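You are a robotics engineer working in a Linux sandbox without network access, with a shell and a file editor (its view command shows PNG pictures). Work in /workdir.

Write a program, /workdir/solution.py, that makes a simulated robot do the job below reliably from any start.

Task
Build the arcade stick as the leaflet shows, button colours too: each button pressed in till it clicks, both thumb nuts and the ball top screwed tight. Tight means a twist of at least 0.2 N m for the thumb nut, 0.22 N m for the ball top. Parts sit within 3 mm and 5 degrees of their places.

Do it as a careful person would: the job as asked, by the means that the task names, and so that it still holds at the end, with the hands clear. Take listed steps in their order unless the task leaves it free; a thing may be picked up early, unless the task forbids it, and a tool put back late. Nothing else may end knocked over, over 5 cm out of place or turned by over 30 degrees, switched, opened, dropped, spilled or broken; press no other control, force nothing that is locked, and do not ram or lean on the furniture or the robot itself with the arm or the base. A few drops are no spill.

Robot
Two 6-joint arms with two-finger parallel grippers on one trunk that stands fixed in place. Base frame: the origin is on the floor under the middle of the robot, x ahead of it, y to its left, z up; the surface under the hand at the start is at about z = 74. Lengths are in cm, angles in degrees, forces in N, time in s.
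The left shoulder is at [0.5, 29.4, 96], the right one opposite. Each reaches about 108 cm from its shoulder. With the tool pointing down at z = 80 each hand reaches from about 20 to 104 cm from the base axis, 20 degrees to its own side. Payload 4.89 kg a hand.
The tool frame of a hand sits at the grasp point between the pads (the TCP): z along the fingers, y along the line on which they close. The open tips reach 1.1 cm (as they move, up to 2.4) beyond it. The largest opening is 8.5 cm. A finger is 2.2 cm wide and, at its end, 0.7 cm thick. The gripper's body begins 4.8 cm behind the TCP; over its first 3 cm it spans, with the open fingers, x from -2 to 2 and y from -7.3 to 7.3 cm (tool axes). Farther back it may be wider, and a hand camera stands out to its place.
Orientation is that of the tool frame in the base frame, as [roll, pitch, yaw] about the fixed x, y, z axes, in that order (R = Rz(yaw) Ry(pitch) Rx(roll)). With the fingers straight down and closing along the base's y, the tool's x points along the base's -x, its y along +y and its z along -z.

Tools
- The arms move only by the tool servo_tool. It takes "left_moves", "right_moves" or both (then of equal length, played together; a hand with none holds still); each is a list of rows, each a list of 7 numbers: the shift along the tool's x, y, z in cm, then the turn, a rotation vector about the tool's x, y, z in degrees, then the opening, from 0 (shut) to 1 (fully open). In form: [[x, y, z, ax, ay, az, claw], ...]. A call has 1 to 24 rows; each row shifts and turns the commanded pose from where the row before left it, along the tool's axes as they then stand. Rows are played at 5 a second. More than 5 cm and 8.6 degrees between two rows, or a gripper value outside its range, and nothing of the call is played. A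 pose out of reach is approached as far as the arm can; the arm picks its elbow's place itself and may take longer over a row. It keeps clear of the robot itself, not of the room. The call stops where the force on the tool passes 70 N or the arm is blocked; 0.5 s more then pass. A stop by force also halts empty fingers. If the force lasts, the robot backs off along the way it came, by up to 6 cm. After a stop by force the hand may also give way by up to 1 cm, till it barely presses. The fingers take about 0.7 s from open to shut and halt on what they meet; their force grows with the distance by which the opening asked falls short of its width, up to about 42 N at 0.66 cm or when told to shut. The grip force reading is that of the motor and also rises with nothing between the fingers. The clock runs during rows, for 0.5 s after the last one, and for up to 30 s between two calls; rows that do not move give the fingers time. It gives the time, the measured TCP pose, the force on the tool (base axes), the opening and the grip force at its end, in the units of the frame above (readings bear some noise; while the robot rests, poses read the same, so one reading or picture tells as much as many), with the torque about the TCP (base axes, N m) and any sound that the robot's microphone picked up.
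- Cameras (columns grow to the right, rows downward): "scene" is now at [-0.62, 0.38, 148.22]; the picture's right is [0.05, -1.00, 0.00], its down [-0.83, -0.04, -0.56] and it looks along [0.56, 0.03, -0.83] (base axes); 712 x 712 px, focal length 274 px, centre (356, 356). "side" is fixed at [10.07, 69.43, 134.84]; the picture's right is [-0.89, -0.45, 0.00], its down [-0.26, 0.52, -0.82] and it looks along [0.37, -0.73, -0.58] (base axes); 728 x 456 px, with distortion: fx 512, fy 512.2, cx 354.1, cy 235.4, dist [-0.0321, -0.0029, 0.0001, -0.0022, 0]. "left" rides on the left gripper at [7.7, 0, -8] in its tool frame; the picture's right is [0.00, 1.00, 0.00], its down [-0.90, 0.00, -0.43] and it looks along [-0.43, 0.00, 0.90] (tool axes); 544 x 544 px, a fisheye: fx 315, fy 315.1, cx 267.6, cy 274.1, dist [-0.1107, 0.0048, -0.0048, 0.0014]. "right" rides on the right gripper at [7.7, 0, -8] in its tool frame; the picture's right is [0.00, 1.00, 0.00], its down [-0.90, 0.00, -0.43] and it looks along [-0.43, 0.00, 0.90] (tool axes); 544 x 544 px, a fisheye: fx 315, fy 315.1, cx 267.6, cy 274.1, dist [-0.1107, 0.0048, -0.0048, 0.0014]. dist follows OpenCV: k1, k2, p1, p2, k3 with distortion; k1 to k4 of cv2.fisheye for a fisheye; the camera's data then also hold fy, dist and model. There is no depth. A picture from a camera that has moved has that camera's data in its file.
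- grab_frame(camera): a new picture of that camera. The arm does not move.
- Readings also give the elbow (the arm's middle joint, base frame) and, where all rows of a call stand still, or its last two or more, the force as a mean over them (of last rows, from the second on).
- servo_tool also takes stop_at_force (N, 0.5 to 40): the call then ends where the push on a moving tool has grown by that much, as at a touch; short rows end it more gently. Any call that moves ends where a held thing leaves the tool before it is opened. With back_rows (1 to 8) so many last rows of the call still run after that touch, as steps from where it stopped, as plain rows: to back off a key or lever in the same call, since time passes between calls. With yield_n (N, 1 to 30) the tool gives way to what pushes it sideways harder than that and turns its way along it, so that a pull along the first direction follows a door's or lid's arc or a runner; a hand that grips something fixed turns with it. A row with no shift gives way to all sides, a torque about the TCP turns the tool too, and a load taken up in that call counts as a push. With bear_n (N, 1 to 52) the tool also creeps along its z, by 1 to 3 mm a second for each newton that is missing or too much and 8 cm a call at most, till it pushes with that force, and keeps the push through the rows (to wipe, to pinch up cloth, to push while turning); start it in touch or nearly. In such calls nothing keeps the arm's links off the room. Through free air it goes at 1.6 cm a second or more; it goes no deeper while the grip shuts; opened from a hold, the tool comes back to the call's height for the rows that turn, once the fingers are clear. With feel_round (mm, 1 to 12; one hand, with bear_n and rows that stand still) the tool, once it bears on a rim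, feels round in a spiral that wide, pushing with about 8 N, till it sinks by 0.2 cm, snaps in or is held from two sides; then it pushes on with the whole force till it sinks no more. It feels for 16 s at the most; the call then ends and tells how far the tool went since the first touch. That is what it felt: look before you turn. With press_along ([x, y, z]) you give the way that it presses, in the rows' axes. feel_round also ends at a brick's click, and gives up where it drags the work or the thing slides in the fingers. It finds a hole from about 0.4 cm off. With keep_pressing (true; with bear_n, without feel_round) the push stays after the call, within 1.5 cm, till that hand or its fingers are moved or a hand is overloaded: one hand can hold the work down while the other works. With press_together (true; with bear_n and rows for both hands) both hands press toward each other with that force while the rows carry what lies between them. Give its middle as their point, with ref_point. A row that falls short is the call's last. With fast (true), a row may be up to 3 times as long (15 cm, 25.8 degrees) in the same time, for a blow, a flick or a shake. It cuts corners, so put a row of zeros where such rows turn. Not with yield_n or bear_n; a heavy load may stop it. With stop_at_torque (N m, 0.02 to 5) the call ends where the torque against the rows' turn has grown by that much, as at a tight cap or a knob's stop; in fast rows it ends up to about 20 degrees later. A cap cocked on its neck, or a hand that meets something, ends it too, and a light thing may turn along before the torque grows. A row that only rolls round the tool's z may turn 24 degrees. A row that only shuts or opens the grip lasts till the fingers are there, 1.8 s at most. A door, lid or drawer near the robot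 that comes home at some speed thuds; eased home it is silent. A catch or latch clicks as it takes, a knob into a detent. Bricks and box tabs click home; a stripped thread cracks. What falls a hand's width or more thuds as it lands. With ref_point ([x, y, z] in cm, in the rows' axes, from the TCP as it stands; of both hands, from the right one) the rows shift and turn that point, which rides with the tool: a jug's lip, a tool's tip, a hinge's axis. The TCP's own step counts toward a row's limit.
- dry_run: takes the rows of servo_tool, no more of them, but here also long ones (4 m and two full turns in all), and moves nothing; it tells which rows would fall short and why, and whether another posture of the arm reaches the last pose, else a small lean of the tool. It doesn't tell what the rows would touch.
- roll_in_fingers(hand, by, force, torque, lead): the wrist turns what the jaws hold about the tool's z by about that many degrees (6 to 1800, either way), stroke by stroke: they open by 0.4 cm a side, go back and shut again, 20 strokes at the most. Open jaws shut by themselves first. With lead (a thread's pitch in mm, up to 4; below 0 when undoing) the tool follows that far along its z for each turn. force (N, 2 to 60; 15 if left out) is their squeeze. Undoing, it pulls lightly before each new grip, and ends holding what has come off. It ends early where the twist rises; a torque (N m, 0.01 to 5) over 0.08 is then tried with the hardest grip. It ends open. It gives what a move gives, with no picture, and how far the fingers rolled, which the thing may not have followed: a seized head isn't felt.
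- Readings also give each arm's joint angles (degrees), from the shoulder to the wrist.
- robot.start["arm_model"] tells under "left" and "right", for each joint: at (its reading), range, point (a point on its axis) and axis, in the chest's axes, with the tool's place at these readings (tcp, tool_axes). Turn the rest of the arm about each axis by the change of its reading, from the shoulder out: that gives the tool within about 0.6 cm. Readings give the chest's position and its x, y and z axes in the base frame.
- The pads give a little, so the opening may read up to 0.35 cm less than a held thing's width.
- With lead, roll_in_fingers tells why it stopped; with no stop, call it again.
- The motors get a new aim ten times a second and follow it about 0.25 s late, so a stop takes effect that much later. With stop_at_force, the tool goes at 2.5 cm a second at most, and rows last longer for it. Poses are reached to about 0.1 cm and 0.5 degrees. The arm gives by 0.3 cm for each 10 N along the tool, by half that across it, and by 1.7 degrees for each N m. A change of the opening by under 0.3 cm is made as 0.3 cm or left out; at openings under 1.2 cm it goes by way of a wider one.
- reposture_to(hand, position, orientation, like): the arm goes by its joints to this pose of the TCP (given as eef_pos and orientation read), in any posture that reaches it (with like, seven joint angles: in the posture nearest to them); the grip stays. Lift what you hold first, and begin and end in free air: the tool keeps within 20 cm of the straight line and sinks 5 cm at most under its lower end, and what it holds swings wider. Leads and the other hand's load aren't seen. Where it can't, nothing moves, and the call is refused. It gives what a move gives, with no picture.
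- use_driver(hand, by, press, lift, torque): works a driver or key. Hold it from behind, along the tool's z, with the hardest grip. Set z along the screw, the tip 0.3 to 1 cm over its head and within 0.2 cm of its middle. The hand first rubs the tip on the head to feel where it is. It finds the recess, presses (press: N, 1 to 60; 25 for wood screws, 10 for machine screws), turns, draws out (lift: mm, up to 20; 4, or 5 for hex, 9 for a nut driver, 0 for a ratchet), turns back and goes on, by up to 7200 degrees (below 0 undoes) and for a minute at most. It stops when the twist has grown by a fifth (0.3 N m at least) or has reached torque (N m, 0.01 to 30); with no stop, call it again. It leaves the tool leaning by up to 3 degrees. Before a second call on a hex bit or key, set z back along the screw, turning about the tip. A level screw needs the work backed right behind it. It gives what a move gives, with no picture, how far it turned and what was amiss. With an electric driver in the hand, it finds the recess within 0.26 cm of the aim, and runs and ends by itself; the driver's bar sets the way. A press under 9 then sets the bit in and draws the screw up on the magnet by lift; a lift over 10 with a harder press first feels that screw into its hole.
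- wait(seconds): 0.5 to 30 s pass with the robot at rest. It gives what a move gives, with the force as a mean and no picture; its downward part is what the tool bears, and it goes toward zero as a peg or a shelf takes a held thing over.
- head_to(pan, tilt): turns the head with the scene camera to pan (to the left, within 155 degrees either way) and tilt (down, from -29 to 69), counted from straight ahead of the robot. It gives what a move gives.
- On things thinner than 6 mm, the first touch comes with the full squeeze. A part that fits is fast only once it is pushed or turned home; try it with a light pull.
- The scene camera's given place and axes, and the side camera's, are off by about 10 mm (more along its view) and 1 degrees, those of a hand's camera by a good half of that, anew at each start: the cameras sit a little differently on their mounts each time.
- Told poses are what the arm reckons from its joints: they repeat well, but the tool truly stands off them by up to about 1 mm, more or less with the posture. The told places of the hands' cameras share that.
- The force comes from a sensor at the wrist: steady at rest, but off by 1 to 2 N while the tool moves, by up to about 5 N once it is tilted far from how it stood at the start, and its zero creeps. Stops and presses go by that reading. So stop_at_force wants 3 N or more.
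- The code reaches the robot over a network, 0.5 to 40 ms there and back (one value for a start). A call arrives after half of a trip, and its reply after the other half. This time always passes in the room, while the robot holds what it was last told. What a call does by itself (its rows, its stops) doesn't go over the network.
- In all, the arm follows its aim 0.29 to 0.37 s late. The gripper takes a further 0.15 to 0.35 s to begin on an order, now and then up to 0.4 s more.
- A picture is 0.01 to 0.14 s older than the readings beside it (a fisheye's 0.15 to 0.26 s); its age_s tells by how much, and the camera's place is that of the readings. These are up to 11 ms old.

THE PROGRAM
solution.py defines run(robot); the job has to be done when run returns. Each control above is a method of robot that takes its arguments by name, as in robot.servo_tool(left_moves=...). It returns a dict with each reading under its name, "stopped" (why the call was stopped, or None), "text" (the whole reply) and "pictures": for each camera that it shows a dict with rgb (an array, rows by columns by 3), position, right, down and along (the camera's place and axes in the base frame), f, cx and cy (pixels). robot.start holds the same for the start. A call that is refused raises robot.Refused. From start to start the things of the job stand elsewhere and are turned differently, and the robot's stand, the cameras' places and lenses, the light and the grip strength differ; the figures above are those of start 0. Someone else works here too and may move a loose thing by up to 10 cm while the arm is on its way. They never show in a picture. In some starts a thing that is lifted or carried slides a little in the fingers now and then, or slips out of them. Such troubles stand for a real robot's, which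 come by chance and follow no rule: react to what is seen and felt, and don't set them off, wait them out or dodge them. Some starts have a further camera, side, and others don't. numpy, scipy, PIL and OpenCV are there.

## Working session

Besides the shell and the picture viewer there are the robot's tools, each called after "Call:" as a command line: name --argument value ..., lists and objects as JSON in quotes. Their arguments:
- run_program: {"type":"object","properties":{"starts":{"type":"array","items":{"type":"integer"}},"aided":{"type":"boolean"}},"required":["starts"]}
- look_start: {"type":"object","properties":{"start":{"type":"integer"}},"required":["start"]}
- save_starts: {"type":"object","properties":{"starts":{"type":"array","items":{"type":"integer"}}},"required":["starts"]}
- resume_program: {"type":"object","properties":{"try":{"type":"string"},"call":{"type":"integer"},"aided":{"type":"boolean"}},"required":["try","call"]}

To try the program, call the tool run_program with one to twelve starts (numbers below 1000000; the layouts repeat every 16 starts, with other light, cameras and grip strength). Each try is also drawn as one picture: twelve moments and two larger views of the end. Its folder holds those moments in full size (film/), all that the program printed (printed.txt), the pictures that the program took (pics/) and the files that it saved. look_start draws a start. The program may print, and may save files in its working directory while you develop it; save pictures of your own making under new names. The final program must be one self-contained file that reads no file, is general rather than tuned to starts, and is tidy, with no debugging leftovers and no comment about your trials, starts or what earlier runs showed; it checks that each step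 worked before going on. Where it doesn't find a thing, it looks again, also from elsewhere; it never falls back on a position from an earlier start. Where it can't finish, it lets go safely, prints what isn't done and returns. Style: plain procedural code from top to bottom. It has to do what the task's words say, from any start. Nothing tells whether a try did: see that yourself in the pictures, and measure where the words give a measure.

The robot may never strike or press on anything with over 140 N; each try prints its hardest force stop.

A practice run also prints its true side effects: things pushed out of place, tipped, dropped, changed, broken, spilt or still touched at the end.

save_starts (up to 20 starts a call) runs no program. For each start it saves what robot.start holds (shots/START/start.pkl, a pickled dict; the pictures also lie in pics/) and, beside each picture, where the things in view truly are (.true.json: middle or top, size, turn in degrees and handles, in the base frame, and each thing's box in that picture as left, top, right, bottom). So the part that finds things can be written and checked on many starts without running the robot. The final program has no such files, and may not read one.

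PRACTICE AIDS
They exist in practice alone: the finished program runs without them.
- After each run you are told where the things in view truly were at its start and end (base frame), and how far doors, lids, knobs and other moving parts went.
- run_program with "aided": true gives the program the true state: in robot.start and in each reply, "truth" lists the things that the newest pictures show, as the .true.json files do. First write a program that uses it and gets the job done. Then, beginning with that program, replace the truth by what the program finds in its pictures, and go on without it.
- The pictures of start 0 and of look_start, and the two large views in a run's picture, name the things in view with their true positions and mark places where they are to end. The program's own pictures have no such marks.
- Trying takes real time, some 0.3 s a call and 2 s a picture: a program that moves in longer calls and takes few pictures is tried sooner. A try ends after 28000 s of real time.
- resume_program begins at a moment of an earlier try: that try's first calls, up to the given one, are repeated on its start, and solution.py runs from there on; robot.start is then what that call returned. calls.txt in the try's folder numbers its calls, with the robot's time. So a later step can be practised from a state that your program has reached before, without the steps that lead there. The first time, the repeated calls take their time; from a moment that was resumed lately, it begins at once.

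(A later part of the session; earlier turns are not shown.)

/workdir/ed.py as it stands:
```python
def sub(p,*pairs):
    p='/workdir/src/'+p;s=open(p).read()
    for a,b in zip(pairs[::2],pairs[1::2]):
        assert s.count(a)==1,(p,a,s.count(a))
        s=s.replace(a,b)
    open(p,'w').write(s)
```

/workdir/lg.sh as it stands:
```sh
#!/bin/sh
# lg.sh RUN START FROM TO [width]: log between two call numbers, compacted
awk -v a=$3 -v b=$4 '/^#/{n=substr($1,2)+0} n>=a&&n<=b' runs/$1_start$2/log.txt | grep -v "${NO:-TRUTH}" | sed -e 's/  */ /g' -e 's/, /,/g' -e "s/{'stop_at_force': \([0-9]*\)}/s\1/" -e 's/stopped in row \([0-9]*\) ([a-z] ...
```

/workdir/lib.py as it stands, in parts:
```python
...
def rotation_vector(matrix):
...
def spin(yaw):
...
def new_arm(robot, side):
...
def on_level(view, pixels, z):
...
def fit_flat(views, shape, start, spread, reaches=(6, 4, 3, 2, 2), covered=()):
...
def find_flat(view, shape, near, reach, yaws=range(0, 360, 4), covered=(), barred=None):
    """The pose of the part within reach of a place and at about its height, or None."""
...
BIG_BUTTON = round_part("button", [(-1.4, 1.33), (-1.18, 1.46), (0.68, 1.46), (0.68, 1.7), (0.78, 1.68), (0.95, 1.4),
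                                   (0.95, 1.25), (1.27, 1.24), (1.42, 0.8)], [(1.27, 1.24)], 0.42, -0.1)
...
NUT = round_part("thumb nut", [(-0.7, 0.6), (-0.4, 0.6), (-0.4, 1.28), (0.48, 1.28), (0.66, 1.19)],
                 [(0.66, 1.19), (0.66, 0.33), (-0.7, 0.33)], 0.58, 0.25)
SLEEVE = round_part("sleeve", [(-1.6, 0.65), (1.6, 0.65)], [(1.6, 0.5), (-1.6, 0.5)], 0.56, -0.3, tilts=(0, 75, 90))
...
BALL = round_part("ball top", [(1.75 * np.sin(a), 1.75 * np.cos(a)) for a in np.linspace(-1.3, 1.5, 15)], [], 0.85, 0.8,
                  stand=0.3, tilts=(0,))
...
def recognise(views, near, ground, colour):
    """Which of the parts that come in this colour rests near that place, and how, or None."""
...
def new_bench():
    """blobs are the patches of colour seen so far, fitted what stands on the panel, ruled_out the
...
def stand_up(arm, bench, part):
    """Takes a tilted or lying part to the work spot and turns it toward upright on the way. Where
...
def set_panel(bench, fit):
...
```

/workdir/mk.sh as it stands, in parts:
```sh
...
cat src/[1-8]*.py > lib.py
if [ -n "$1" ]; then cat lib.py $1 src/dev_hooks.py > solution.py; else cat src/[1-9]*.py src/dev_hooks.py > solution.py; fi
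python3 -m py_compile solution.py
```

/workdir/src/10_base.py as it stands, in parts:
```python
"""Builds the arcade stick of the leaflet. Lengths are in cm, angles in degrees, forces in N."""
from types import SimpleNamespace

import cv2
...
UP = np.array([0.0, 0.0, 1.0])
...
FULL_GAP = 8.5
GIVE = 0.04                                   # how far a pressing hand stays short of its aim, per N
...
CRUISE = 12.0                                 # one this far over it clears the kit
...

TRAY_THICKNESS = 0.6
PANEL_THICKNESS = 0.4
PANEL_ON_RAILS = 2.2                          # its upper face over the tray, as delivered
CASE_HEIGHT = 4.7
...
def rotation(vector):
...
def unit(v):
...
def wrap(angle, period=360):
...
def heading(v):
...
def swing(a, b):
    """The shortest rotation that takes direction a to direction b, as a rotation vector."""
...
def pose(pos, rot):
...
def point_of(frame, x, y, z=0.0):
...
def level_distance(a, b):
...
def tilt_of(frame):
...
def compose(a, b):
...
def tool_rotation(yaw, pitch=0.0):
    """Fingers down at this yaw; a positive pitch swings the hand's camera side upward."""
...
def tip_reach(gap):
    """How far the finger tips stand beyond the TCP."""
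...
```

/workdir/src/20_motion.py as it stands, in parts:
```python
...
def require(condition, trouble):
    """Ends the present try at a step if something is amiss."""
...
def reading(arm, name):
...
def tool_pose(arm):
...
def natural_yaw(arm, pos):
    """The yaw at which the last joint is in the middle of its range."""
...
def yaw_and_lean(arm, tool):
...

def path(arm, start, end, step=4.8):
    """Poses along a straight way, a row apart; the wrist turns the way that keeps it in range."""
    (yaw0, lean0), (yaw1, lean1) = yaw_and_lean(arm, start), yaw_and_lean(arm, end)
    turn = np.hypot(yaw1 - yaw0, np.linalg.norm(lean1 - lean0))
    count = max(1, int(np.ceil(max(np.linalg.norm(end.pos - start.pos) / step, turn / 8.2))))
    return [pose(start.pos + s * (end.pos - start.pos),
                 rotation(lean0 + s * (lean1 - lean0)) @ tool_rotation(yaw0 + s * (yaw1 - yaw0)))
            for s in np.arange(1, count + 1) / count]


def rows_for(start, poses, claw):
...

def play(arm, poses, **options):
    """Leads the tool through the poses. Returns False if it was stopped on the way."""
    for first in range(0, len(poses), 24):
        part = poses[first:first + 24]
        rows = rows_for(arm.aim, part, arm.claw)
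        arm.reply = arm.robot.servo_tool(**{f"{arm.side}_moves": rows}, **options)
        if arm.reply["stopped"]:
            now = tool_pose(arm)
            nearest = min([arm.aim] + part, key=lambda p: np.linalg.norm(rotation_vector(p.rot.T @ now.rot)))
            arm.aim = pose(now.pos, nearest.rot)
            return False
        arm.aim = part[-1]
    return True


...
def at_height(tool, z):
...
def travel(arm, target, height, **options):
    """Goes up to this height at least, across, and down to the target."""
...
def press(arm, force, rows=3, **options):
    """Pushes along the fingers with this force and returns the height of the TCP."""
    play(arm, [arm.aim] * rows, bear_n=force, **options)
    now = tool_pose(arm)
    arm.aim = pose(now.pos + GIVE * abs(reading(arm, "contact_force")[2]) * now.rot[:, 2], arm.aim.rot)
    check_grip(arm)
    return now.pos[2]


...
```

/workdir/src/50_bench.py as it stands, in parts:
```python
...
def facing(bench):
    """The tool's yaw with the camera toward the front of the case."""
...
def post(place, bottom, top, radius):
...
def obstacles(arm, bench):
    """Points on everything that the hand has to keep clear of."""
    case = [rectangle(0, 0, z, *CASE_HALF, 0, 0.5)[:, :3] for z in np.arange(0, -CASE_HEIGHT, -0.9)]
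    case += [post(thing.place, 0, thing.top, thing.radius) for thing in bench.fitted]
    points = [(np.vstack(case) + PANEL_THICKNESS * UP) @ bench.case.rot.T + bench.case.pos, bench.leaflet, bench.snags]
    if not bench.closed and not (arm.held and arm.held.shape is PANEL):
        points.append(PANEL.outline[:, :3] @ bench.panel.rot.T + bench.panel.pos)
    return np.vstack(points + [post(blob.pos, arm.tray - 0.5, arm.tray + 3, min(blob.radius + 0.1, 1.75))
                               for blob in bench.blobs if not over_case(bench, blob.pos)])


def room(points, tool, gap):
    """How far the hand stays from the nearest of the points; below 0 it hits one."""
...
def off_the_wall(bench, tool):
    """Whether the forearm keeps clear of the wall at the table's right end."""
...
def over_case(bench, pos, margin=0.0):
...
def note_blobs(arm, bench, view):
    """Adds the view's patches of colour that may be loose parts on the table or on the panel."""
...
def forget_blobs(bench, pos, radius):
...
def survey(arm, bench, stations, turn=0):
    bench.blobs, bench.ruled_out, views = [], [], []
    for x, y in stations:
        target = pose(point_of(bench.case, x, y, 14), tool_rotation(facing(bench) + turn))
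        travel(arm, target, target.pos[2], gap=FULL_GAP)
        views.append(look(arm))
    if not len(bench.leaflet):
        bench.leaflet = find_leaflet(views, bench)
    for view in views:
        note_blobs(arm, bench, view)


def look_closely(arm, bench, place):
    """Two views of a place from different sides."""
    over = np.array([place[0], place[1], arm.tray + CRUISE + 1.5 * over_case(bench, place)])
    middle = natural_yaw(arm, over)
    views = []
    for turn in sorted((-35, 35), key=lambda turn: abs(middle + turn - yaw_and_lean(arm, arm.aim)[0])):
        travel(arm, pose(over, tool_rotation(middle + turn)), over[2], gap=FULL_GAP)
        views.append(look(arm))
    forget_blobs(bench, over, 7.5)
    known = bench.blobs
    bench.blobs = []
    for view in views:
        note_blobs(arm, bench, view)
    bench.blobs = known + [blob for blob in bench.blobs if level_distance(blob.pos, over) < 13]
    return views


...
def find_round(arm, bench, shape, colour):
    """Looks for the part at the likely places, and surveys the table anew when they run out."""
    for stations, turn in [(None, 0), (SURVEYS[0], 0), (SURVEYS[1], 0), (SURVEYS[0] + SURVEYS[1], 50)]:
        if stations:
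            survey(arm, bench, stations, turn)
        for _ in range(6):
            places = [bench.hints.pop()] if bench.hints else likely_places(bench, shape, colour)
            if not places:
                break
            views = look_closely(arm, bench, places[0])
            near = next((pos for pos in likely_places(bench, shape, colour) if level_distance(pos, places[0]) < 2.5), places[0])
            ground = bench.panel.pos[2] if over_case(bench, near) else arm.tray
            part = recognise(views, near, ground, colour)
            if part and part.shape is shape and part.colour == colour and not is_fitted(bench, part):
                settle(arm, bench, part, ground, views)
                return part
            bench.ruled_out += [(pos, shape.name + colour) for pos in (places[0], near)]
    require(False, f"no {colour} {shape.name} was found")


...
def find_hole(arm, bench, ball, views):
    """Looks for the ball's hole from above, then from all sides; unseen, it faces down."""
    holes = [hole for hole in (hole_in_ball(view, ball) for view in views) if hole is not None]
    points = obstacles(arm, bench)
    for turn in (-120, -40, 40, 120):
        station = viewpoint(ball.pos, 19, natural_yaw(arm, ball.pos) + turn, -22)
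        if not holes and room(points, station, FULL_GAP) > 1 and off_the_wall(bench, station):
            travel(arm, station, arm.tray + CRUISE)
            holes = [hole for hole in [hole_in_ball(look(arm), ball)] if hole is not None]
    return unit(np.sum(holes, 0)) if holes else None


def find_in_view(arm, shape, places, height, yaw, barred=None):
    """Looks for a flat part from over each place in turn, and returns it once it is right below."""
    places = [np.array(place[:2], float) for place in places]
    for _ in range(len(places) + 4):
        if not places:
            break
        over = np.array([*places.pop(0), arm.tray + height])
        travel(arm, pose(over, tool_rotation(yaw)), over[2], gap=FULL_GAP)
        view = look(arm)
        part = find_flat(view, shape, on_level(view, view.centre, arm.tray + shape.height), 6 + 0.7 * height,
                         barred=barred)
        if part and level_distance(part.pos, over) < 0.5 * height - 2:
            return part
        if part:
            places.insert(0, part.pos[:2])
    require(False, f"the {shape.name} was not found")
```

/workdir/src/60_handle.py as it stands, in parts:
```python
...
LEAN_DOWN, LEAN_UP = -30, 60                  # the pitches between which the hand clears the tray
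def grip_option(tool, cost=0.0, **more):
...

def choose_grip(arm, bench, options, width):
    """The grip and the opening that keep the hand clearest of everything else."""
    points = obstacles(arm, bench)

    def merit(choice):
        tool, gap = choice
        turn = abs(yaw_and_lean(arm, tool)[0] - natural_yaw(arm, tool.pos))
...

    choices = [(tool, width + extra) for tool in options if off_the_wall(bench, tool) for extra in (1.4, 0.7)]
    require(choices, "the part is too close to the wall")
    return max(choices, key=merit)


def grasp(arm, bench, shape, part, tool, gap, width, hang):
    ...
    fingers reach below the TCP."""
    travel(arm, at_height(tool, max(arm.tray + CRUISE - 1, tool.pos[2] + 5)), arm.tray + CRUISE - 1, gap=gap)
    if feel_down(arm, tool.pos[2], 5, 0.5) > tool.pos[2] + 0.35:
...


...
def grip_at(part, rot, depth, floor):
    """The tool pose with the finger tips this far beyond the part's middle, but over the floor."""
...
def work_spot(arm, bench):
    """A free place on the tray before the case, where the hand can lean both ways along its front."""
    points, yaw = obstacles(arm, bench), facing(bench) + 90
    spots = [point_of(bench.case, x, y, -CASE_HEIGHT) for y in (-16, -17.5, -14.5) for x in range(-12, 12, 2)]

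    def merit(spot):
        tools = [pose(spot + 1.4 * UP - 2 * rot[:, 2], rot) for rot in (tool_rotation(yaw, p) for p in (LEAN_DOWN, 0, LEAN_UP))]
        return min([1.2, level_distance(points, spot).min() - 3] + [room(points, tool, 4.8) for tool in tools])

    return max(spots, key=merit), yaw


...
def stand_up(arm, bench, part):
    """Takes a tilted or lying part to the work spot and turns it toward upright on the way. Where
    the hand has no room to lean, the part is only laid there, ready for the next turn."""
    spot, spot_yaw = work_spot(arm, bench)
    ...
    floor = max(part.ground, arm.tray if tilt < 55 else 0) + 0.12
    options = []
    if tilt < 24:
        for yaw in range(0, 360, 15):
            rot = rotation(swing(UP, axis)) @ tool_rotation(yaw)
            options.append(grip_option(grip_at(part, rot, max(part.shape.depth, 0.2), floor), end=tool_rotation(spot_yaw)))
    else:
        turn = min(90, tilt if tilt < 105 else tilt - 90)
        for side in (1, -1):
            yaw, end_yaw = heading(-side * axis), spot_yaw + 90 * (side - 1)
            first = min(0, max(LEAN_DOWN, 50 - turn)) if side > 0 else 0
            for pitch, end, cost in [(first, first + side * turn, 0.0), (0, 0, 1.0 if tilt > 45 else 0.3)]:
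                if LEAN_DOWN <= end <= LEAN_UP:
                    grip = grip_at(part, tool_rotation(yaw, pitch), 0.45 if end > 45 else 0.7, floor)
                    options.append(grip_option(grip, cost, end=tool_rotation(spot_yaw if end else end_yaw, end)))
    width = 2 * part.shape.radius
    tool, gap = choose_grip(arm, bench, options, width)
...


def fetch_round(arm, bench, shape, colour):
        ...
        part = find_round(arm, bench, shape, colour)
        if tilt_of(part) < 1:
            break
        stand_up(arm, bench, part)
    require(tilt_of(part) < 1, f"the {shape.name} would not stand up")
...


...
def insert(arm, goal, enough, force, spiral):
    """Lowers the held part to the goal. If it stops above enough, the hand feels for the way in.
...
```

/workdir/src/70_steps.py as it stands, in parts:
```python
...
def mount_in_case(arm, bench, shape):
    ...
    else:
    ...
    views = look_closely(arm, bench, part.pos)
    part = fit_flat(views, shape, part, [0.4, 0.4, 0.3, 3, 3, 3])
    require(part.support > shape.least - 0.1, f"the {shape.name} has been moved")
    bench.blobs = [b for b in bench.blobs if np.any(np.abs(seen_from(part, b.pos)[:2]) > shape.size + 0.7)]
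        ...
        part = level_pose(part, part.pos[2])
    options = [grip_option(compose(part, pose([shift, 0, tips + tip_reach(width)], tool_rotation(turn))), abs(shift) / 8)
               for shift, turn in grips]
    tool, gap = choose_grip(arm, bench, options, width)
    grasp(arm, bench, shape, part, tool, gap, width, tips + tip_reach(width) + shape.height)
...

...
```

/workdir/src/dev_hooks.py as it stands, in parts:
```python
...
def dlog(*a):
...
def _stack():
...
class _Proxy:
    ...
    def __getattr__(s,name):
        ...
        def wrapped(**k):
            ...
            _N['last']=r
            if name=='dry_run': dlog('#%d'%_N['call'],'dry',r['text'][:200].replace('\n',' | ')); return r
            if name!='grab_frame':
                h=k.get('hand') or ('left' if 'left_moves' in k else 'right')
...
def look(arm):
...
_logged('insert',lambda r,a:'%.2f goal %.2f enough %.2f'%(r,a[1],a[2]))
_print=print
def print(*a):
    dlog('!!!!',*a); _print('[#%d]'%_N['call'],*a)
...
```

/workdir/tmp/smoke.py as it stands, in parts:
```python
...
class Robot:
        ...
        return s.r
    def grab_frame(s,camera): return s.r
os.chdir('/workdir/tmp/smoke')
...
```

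```bash
cd /workdir && cat > tmp/e1.py <<'EOF'
from ed import sub
sub('20_motion.py', '''def path(arm, start, end, step=4.8):
    """Poses along a straight way, a row apart; the wrist turns the way that keeps it in range."""
    (yaw0, lean0), (yaw1, lean1) = yaw_and_lean(arm, start), yaw_and_lean(arm, end)
    turn = np.hypot(yaw1 - yaw0, np.linalg.norm(lean1 - lean0))
    count = max(1, int(np.ceil(max(np.linalg.norm(end.pos - start.pos) / step, turn / 8.2))))
''', '''def path(arm, start, end, step=4.8, turn_step=8.4):
    """Poses along a straight way, a row apart; the wrist turns the way that keeps it in range."""
    (yaw0, lean0), (yaw1, lean1) = yaw_and_lean(arm, start), yaw_and_lean(arm, end)
    turn = abs(yaw1 - yaw0) + np.linalg.norm(lean1 - lean0)
    count = max(1, int(np.ceil(max(np.linalg.norm(end.pos - start.pos) / step, turn / turn_step))))
''', '''def play(arm, poses, **options):''', '''def reaches(arm, *corners):
    """Whether the arm can go through these poses, one after the other."""
    poses = [arm.aim]
    for corner in corners:
        poses += path(arm, poses[-1], corner, 30, 60)
    rows = rows_for(arm.aim, poses[1:], arm.claw)
    return "short" not in arm.robot.dry_run(**{f"{arm.side}_moves": rows})["text"]


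def play(arm, poses, **options):''',
'''    """Pushes along the fingers with this force and returns the height of the TCP."""
    play(arm, [arm.aim] * rows, bear_n=force, **options)
    now = tool_pose(arm)
    arm.aim = pose(now.pos + GIVE * abs(reading(arm, "contact_force")[2]) * now.rot[:, 2], arm.aim.rot)
''', '''    """Pushes down with this force and returns the height of the TCP."""
    play(arm, [arm.aim] * rows, bear_n=force, press_along=(-UP @ arm.aim.rot).tolist(), **options)
    now = tool_pose(arm)
    arm.aim = pose(now.pos - GIVE * abs(reading(arm, "contact_force")[2]) * UP, arm.aim.rot)
''')
sub('10_base.py', '''TRAY_THICKNESS = 0.6
''', '''TRAY_THICKNESS = 0.6
TRAY_HANDLES = [(x, y) for x in (-38.8, 38.8) for y in np.arange(-10.4, -1.7, 0.7)]
''')
sub('50_bench.py', '''    case += [post(thing.place, 0, thing.top, thing.radius) for thing in bench.fitted]
''', '''    case += [post(thing.place, 0, thing.top, thing.radius) for thing in bench.fitted]
    case += [post(place, -CASE_HEIGHT, -1.5, 0.45) for place in TRAY_HANDLES]
''', '''        travel(arm, target, target.pos[2], gap=FULL_GAP)
        views.append(look(arm))
''', '''        if reaches(arm, target):
            travel(arm, target, target.pos[2], gap=FULL_GAP)
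            views.append(look(arm))
''', '''    over = np.array([place[0], place[1], arm.tray + CRUISE + 1.5 * over_case(bench, place)])
    middle = natural_yaw(arm, over)
    views = []
    for turn in sorted((-35, 35), key=lambda turn: abs(middle + turn - yaw_and_lean(arm, arm.aim)[0])):
        travel(arm, pose(over, tool_rotation(middle + turn)), over[2], gap=FULL_GAP)
        views.append(look(arm))
    forget_blobs(bench, over, 7.5)
    known = bench.blobs
    bench.blobs = []
    for view in views:
        note_blobs(arm, bench, view)
    bench.blobs = known + [blob for blob in bench.blobs if level_distance(blob.pos, over) < 13]
    return views
''', '''    views = []
    for station in stations_over(arm, place, CRUISE + 1.5 * over_case(bench, place), (-35, 35)):
        travel(arm, station, station.pos[2], gap=FULL_GAP)
        views.append(look(arm))
    forget_blobs(bench, place, 7.5)
    known = bench.blobs
    bench.blobs = []
    for view in views:
        note_blobs(arm, bench, view)
    bench.blobs = known + [blob for blob in bench.blobs if level_distance(blob.pos, place) < 13]
    return views
''', '''def look_closely(arm''', '''def stations_over(arm, place, height, turns):
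    """Poses over a place, or as near it as the arm gets, with the wrist turned by these angles."""
    for shift in (0, 2, 4, 6, 9, -3, -6, -9):
        over = np.array([*(place[:2] + shift * unit(unit(place[:2] - arm.base) + [1, 0])), arm.tray + height])
        yaws = sorted(natural_yaw(arm, over) + np.array(turns), key=lambda yaw: abs(yaw - yaw_and_lean(arm, arm.aim)[0]))
        stations = [pose(over, tool_rotation(yaw)) for yaw in yaws]
        if reaches(arm, *stations):
            return stations
    return []


def look_closely(arm''',
'''            part = recognise(views, near, ground, colour)
''', '''            part = views and recognise(views, near, ground, colour)
''',
'''room(points, station, FULL_GAP) > 1 and off_the_wall(bench, station):''',
'''room(points, station, FULL_GAP) > 1 and off_the_wall(bench, station) and reaches(arm, station):''',
'''        over = np.array([*places.pop(0), arm.tray + height])
        travel(arm, pose(over, tool_rotation(yaw)), over[2], gap=FULL_GAP)
        view = look(arm)
        part = find_flat(view, shape, on_level(view, view.centre, arm.tray + shape.height), 6 + 0.7 * height,
                         barred=barred)
        if part and level_distance(part.pos, over) < 0.5 * height - 2:
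            return part
        if part:
            places.insert(0, part.pos[:2])
''', '''        place = places.pop(0)
        for station in stations_over(arm, place, height, [wrap(yaw - natural_yaw(arm, place))]):
            travel(arm, station, station.pos[2], gap=FULL_GAP)
            view = look(arm)
            part = find_flat(view, shape, on_level(view, view.centre, arm.tray + shape.height), 6 + 0.7 * height,
                             barred=barred)
            if part and level_distance(part.pos, place) < 0.5 * height - 2:
                return part
            if part:
                places.insert(0, part.pos[:2])
''')
sub('60_handle.py', '''    require(choices, "the part is too close to the wall")
    return max(choices, key=merit)
''', '''    for tool, gap in sorted(choices, key=merit, reverse=True):
        if reaches(arm, approach(arm, tool), tool):
            return tool, gap
    require(False, "the part is out of reach")
''', '''def choose_grip(''', '''def approach(arm, tool):
    return at_height(tool, max(arm.tray + CRUISE - 1, tool.pos[2] + 5))


def choose_grip(''',
'''travel(arm, at_height(tool, max(arm.tray + CRUISE - 1, tool.pos[2] + 5)), arm.tray + CRUISE - 1, gap=gap)''',
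'''travel(arm, approach(arm, tool), arm.tray + CRUISE - 1, gap=gap)''',
'''    points, yaw = obstacles(arm, bench), facing(bench) + 90
    spots = [point_of(bench.case, x, y, -CASE_HEIGHT) for y in (-16, -17.5, -14.5) for x in range(-12, 12, 2)]

    def merit(spot):
        tools = [pose(spot + 1.4 * UP - 2 * rot[:, 2], rot) for rot in (tool_rotation(yaw, p) for p in (LEAN_DOWN, 0, LEAN_UP))]
        return min([1.2, level_distance(points, spot).min() - 3] + [room(points, tool, 4.8) for tool in tools])

    return max(spots, key=merit), yaw
''', '''    points, choices = obstacles(arm, bench), []
    for x, y, turn in product(range(10, -14, -2), (-16, -17.5, -14.5), (90, -90)):
        spot, yaw = point_of(bench.case, x, y, -CASE_HEIGHT), facing(bench) + turn
        rots = [tool_rotation(yaw, pitch) for pitch in (LEAN_DOWN, 0, LEAN_UP)]
        tools = [pose(spot + 1.4 * UP - 2 * rot[:, 2], rot) for rot in rots]
        clear = min([1.2, level_distance(points, spot).min() - 3] + [room(points, tool, 4.8) for tool in tools])
        choices.append((clear, spot, yaw, tools))
    for _, spot, yaw, tools in sorted(choices, key=lambda choice: -choice[0]):
        if reaches(arm, *[at_height(tool, arm.tray + CRUISE + 1) for tool in tools], tools[-1]):
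            return spot, yaw
    require(False, "there is no place to set a part down")
''',
'''    """Takes a tilted or lying part to the work spot and turns it toward upright on the way. Where
    the hand has no room to lean, the part is only laid there, ready for the next turn."""''',
'''    """Takes a part that is tilted, lying or hard to reach to the work spot and turns it toward upright
    on the way. Where the hand has no room to lean, the part is only laid there, ready for the next turn."""''',
'''        for yaw in range(0, 360, 15):
            rot = rotation(swing(UP, axis)) @ tool_rotation(yaw)
            options.append(grip_option(grip_at(part, rot, max(part.shape.depth, 0.2), floor), end=tool_rotation(spot_yaw)))
''', '''        for yaw, pitch in product(range(0, 360, 15), (0, 18)):
            grip = grip_at(part, rotation(swing(UP, axis)) @ tool_rotation(yaw, pitch), max(part.shape.depth, 0.2), floor)
            options.append(grip_option(grip, pitch / 40, end=tool_rotation(spot_yaw, pitch)))
''',
'''            for pitch, end, cost in [(first, first + side * turn, 0.0), (0, 0, 1.0 if tilt > 45 else 0.3)]:
                if LEAN_DOWN <= end <= LEAN_UP:
                    grip = grip_at(part, tool_rotation(yaw, pitch), 0.45 if end > 45 else 0.7, floor)
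                    options.append(grip_option(grip, cost, end=tool_rotation(spot_yaw if end else end_yaw, end)))
''', '''            if LEAN_DOWN <= first + side * turn <= LEAN_UP:
                grip = grip_at(part, tool_rotation(yaw, first), 0.45 if first + side * turn > 45 else 0.7, floor)
                options.append(grip_option(grip, end=tool_rotation(spot_yaw, first + side * turn)))
            for pitch in (0, 18, -18):
                options.append(grip_option(grip_at(part, tool_rotation(yaw, pitch), 0.7, floor),
                                           (1.0 if tilt > 45 else 0.3) + abs(pitch) / 40,
                                           end=tool_rotation(spot_yaw + 90 * (side - 1), pitch)))
''', '''            yaw, end_yaw = heading(-side * axis), spot_yaw + 90 * (side - 1)
''', '''            yaw = heading(-side * axis)
''',
'''        if tilt_of(part) < 1:
            break
''', '''        grip = pose(part.pos + UP, tool_rotation(natural_yaw(arm, part.pos)))
        if tilt_of(part) < 1 and reaches(arm, approach(arm, grip), grip):
            break
''')
sub('10_base.py', 'from types import SimpleNamespace\n', 'from itertools import product\nfrom types import SimpleNamespace\n')
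sub('70_steps.py', '''    options = [grip_option(compose(part, pose([shift, 0, tips + tip_reach(width)], tool_rotation(turn))), abs(shift) / 8)
               for shift, turn in grips]
''', '''    options = []
    for (shift, turn), pitch in product(grips, (0, 15, -15)):
        rot = tool_rotation(turn, pitch)
        grip = pose([shift, 0, tips + abs(pitch) / 60] - tip_reach(width) * rot[:, 2], rot)
        options.append(grip_option(compose(part, grip), abs(shift) / 8 + abs(pitch) / 5))
''', '''    part = fit_flat(views, shape, part, [0.4, 0.4, 0.3, 3, 3, 3])
''', '''    part = fit_flat(views, shape, part, [0.4, 0.4, 0.3, 3, 3, 3])
''')
sub('dev_hooks.py', '''dlog('#%d'%_N['call'],'dry',r['text'][:200].replace('\\n',' | ')); return r''', '''('short' in r['text'] or _N['call']<4) and dlog('#%d'%_N['call'],'dry',_stack(),r['text'][:130].replace('\\n',' | ')); return r''')
EOF
./py tmp/e1.py && ./mk.sh; head -c 600 runs/014_start60/printed.txt; echo; sed -n 2p runs/014_start60/printed.txt | head -c 400
```

```text
{'stopped': None, 'text': "right hand would fall short: row 5, 6 (row 5: the arm would meet the robot's body; short by 4.2 cm and 0.0 degrees; no clear posture reaches the last pose from here; it does with the tool turned by [-13.0, 1.0, -8.0] degrees about the base axes)", 'right hand would fall short': "row 5, 6 (row 5: the arm would meet the robot's body; short by 4.2 cm and 0.0 degrees; no clear posture reaches the last pose from here; it does with the tool turned by [-13.0, 1.0, -8.0] degrees about the base axes)", 'truth': [{'name': 'encoder board', 'centre': [40.0, 8.5, 75.2], 'size': [
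{'stopped': None, 'text': 'every row is in reach', 'every row is in reach': '', 'truth': [{'name': 'encoder board', 'centre': [40.0, 8.5, 75.2], 'size': [8.0, 3.6, 1.2], 'yaw': -90.0, 'tilt': 0, 'foot_top_z': [74.6, 75.8]}, {'name': 'lever unit', 'centre': [37.0, 18.3, 78.6], 'size': [5.3, 5.3, 8.1], 'yaw': -69.0, 'tilt': 0, 'foot_top_z': [74.6, 82.7]}, {'name': 'top panel', 'centre': [51.5, 35.5,
```

```bash
cd /workdir && cat > tmp/e1.py <<'EOF'
from ed import sub
sub('20_motion.py', '''    return "short" not in arm.robot.dry_run(**{f"{arm.side}_moves": rows})["text"]''', '''    return "every row is in reach" in arm.robot.dry_run(**{f"{arm.side}_moves": rows})["text"]''')
sub('dev_hooks.py', '''_print=print
''', '''def _snapped(name):
    fn=globals()[name]
    def inner(arm,bench,*a):
        _pickle.dump(dict(call=_N['call'],step=name,bench=bench,arm={k:v for k,v in vars(arm).items() if k not in('robot','reply')}),open('states.pk','ab'))
        dlog('#%d'%_N['call'],'STEP',name,[getattr(x,'name',x) for x in a[:3]])
        return fn(arm,bench,*a)
    globals()[name]=inner
for _n in('mount_in_case','mount_panel','take_over','screw_on','mount_button','mount_sleeve','mount_washer'): _snapped(_n)
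_print=print
''')
EOF
./py tmp/e1.py && ./mk.sh; sed -i 's/    def grab_frame(s,camera): return s.r/    def grab_frame(s,camera): return s.r\n    def dry_run(s,**k):\n        assert all(len(v)<=24 for v in k.values()); return dict(text="every row is in reach")/' tmp/smoke.py; ./py tmp/smoke.py | tail -3
cat > tmp/smoke2.py <<'EOF'
# exercises the handling code with made-up parts on the mock robot
import re,os,pickle,numpy as np
src=open('/workdir/tmp/smoke.py').read().split("os.chdir")[0]; exec(src)
import lib
from lib import *
r=Robot(); arm=new_arm(r,'right'); b=new_bench(); b.closed=True
set_panel(b,pose([56,5,79.7],spin(-90)))
def sg(arm,gap):
    arm.claw=gap/8.5; arm.robot.r['right_finger_gap']=gap or W; arm.reply=arm.robot.r; return gap or W
lib.set_gap=sg
for shape in (BIG_BUTTON,SLEEVE,NUT,BALL):
  W=2*shape.radius
  for tilt in (0,17,40,82,150):
    part=pose([40,-20,76],spin(33)@rotation([0,tilt,0])); part.shape=shape; part.ground=74.6
    stand_up(arm,b,part); print(shape.name,tilt,arm.aim.pos.round(1),rotation_vector(arm.aim.rot).round())
print(len(look_closely(arm,b,np.array([30,-30,75.]))))
EOF
./py tmp/smoke2.py 2>&1 | tail -22; ./lg.sh 013 48 425 484 200 | grep -v "move<travel<look\|pic"
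```

```text
[#95] find the case and the top panel: the views of the panel disagree
[#95] Not done: find the case and the top panel, lever unit, encoder board, top panel, clear the way, find the small parts, thumb nut, thumb nut, white button, black button, white button, blue button, red button, yellow button, green button, blue button, red button, yellow button, green button, shaft sleeve, dust washer, ball top, clear the way
[#95] cpu 5 s, real 5 s
button 0 [38.5 -5.  86.6] [-127.  127.    0.]
button 17 [38.5 -5.  86.6] [-127.  127.    0.]
button 40 [38.5 -5.  86.6] [-127. -127.   -0.]
button 82 [38.5 -5.  86.6] [-127. -127.   -0.]
button 150 [38.5 -5.  86.6] [-127. -127.   -0.]
sleeve 0 [38.5 -5.  86.6] [-127.  127.    0.]
sleeve 17 [38.5 -5.  86.6] [-127.  127.    0.]
sleeve 40 [38.5 -5.  86.6] [-127. -127.   -0.]
sleeve 82 [38.5 -5.  86.6] [-127. -127.   -0.]
sleeve 150 [38.5 -5.  86.6] [-127. -127.   -0.]
thumb nut 0 [38.5 -5.  86.6] [-127.  127.    0.]
thumb nut 17 [38.5 -5.  86.6] [-127.  127.    0.]
thumb nut 40 [38.5 -5.  86.6] [-127. -127.   -0.]
thumb nut 82 [38.5 -5.  86.6] [-127. -127.   -0.]
thumb nut 150 [38.5 -5.  86.6] [-127. -127.   -0.]
ball top 0 [38.5 -5.  86.6] [-127.  127.    0.]
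ball top 17 [38.5 -5.  86.6] [-127.  127.    0.]
ball top 40 [38.5 -5.  86.6] [-127. -127.   -0.]
ball top 82 [38.5 -5.  86.6] [-127. -127.   -0.]
ball top 150 [38.5 -5.  86.6] [-127. -127.   -0.]
2
#425 1085 R feel_down<insert<mount_sleeve s3 [55.49,12.47,83.57] y179 g 1.33 26.8 
 = insert <mount_sleeve 80.87 goal 80.86 enough 82.76
#426 1086 R set_gap<release<mount_sleeve [55.49,12.47,83.57] y179 g 2.61 0.1 
#427 1088 R move<release<mount_sleeve [55.42,12.48,87.51] y179 g 2.61 0.1 
 = fit_flat <see_panel top panel [56.04,5.04,79.76] rv[0.0,0.0,-90.6] sup 0.94 n285 d[-0.01,0.02,-0.0]
 = fit_edges <see_on_panel [55.51,12.5,80.89] rv[-0.0,-0.0,0.0] sup 0.56 n67 d[0.02,-0.01,0.03]
 = fit_flat <see_panel top panel [56.03,5.05,79.76] rv[0.1,-0.1,-90.6] sup 0.94 n286 d[-0.01,0.01,0.0]
 = fit_edges <see_on_panel [55.51,12.51,80.93] rv[-0.0,0.0,-0.0] sup 0.54 n66 d[0.03,-0.01,0.06]
 = recognise <find_round want black near [ 44.1 -26.5]: black washer [44.25,-26.5,75.84] rv[-0.0,-0.0,-0.0] sup 0.79 n117 tilt 0 1.9s
 = choose_grip <fetch_round [44.25,-26.5,77.59] rv[0.0,180.0,0.0] gap 5.2 room 2.13 cost 0.0
#440 1107 R move<travel<grasp [44.25,-26.45,85.71] y-180 g 5.19 0.1 
#441 1111 R feel_down<grasp<fetch_round s5 [44.32,-26.44,77.5] y-180 g 5.19 0.1 
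#442 1113 R set_gap<grasp<fetch_round [44.32,-26.44,77.5] y-180 g 3.78 26.5 
#443 1118 R move<travel<carry [55.65,12.42,86.55] y179 g 3.78 26.4 
 = fit_flat <see_panel top panel [56.06,5.04,79.76] rv[0.1,-0.0,-90.6] sup 0.93 n138 d[0.03,-0.01,-0.0]
 = fit_held <line_up [55.63,12.49,84.82] rv[2.7,-0.7,-0.0] sup 0.72 n50 d[0.04,0.07,0.01]
#445 1120 R move<line_up<mount_washer [55.54,12.41,85.81] y179 g 3.78 26.9 
#446 1124 R feel_down<insert<mount_washer s3 [55.54,12.46,82.22] y179 g 3.78 26.9 
 = insert <mount_washer 80.49 goal 80.41 enough 81.56
#447 1126 R set_gap<release<mount_washer [55.54,12.46,82.22] y179 g 4.88 0.1 
#448 1127 R move<release<mount_washer [55.57,12.48,86.71] y179 Tz -0.02 g 4.88 0.0 
 = fit_flat <see_panel top panel [56.05,5.04,79.77] rv[0.1,0.1,-90.6] sup 0.84 n255 d[-0.0,-0.0,0.01]
 = fit_edges <see_on_panel [55.5,12.52,79.89] rv[0.0,-0.0,-0.0] sup 0.70 n104 d[-0.03,0.02,0.02]
 = recognise <find_round want red near [ 35.5 -17.7]: red ball top [35.37,-17.77,76.29] rv[0.0,-0.0,0.0] sup 1.00 n88 tilt 0 1.2s
#457 1142 R move<travel<find_hole [36.12,-13.96,84.61] [-179.7,22.3,79.0] Tz -0.02 g 8.5 0.0 
#459 1146 R move<travel<find_hole [31.73,-16.33,84.68] [179.8,21.8,158.8] Tz -0.1 g 8.5 0.0 
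#461 1150 R move<travel<find_hole [33.42,-21.12,84.57] [179.9,22.0,-120.7] Tz 0.04 g 8.5 0.1 
#463 1154 R move<travel<find_hole [38.27,-20.32,84.61] [-179.9,22.0,-40.9] Tz -0.07 g 8.5 0.0 
 = find_hole <settle None
 = choose_grip <fetch_round [35.37,-17.77,77.87] rv[15.7,179.3,0.0] gap 4.9 room 0.74 cost 0.0
#465 1159 R move<travel<grasp [35.4,-17.72,85.69] y169 g 4.91 0.0 
#466 1163 R feel_down<grasp<fetch_round s5 [35.39,-17.74,77.85] y170 g 4.91 0.0 
#467 1165 R set_gap<grasp<fetch_round [35.39,-17.75,77.86] y170 g 3.43 27.3 
#468 1170 R move<travel<carry [55.49,12.51,87.94] y179 Tz -0.02 g 3.43 26.8 
 = fit_flat <see_panel top panel [56.05,5.03,79.76] rv[0.1,-0.0,-90.7] sup 0.87 n117 d[0.0,-0.0,0.0]
 = fit_held <line_up [55.46,12.55,86.4] rv[0.1,-0.1,0.0] sup 0.77 n30 d[-0.01,0.04,-0.03]
#470 1172 R move<line_up<screw_on [55.52,12.42,87.18] y179 g 3.43 26.9 
#471 1174 R feel_down<insert<screw_on s3 [55.53,12.39,86.31] y179 g 3.43 27.1 TOUCH7
 = insert <screw_on 84.77 goal 84.36 enough 84.96
#472 1175 R press<screw_on<<lambda> {'bear_n': 6} [55.55,12.45,86.28] y179 F [-0.1,-0.5,6.6] g 3.43 27.1 
#473 1243 R screw_on<<lambda> {'by': 1800,'force': 15,'torque': 0.3,'lead': 1.0} [55.53,12.51,86.11] [-179.8,-0.6,70.3] g 5.07 0.1 fingers rolled: 1010.0 | strokes: 7
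#474 1310 R screw_on<<lambda> {'by': 1800,'force': 15,'torque': 0.3,'lead': 1.0} [55.53,12.48,86.07] [179.3,-0.4,70.9] g 5.07 0.0 fingers rolled: 900.0 | strokes: 6
#475 1360 R screw_on<<lambda> {'by': 1800,'force': 15,'torque': 0.3,'lead': 1.0} [55.46,12.49,86.15] [179.9,0.7,163.3] g 5.07 0.0 fingers rolled: 484.0 | strokes: 5 | stopped: the twist at the wrist r
#476 1362 R set_gap<release<screw_on [55.46,12.49,86.15] [179.9,0.7,163.3] g 4.68 0.0 
#477 1363 R move<release<screw_on [55.46,12.5,90.13] [179.9,0.7,163.3] g 4.68 0.0 
#478 1365 R move<screw_on<<lambda> [55.47,12.52,90.14] y179 g 4.68 0.1 
#479 1366 R move<touch_height<screw_on [55.47,12.52,90.15] y179 g 0.0 21.7 
#480 1367 R set_gap<touch_height<screw_on [55.47,12.52,90.15] y179 g 0.0 21.3 
#481 1368 R move<touch_height<screw_on [55.55,12.48,89.25] y179 g 0.0 20.8 
#482 1371 R feel_down<touch_height<screw_on s3 [55.54,12.51,88.15] y179 g 0.0 16.7 TOUCH8
 = touch_height <screw_on 85.73 off -0.08
#483 1372 R move<screw_on<<lambda> [55.54,12.48,91.11] y179 g 0.0 21.3 
#484 1376 R move<travel<park [47.62,-24.83,104.71] y179 g 8.46 0.0 
!!!! The arcade stick is built.
!!!! cpu 69 s,real 2241 s
```

```bash
cd /workdir && cat >> tmp/smoke2.py <<'EOF'
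cg=lib.choose_grip
def c2(arm,b,options,w):
    P=obstacles(arm,b)
    for o in options: print('   ',round(o.cost,2),yaw_and_lean(arm,o)[0].round(),yaw_and_lean(arm,o)[1].round(),room(P,o,w+1.4).round(2),off_the_wall(b,o),rotation_vector(o.end).round())
    r=cg(arm,b,options,w); print('->',r[0].cost); return r
lib.choose_grip=c2
shape=BIG_BUTTON;W=3.4
for tilt in (40,82):
    part=pose([40,-20,76],spin(33)@rotation([0,tilt,0])); part.shape=shape; part.ground=74.6
    stand_up(arm,b,part)
EOF
./py tmp/smoke2.py 2>&1 | tail -18
```

```text
ball top 150 [38.5 -5.  86.6] [-127. -127.   -0.]
2
    0.0 -147.0 [ 0. -0.  0.] 1.26 True [ 104. -104.   38.]
    0.3 -147.0 [ 0. -0.  0.] 1.26 True [ 127. -127.    0.]
    0.75 -147.0 [ 10. -15.   0.] 1.01 True [ 118. -118.   19.]
    0.75 -147.0 [-10.  15.   0.] 1.22 True [-118.  118.   19.]
    0.3 33.0 [ 0. -0.  0.] 1.26 True [127. 127.   0.]
    0.75 33.0 [-10.  15.   0.] 1.22 True [-118. -118.  -19.]
    0.75 33.0 [ 10. -15.   0.] 1.01 True [118. 118. -19.]
-> 0.3
    0.0 -147.0 [-16.  25.   0.] 1.32 True [ 96. -96.  47.]
    1.0 -147.0 [ 0. -0.  0.] 1.26 True [ 127. -127.    0.]
    1.45 -147.0 [ 10. -15.   0.] 1.01 True [ 118. -118.   19.]
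    1.45 -147.0 [-10.  15.   0.] 1.22 True [-118.  118.   19.]
    1.0 33.0 [ 0. -0.  0.] 1.26 True [127. 127.   0.]
    1.45 33.0 [-10.  15.   0.] 1.22 True [-118. -118.  -19.]
    1.45 33.0 [ 10. -15.   0.] 1.01 True [118. 118. -19.]
-> 1.0
```

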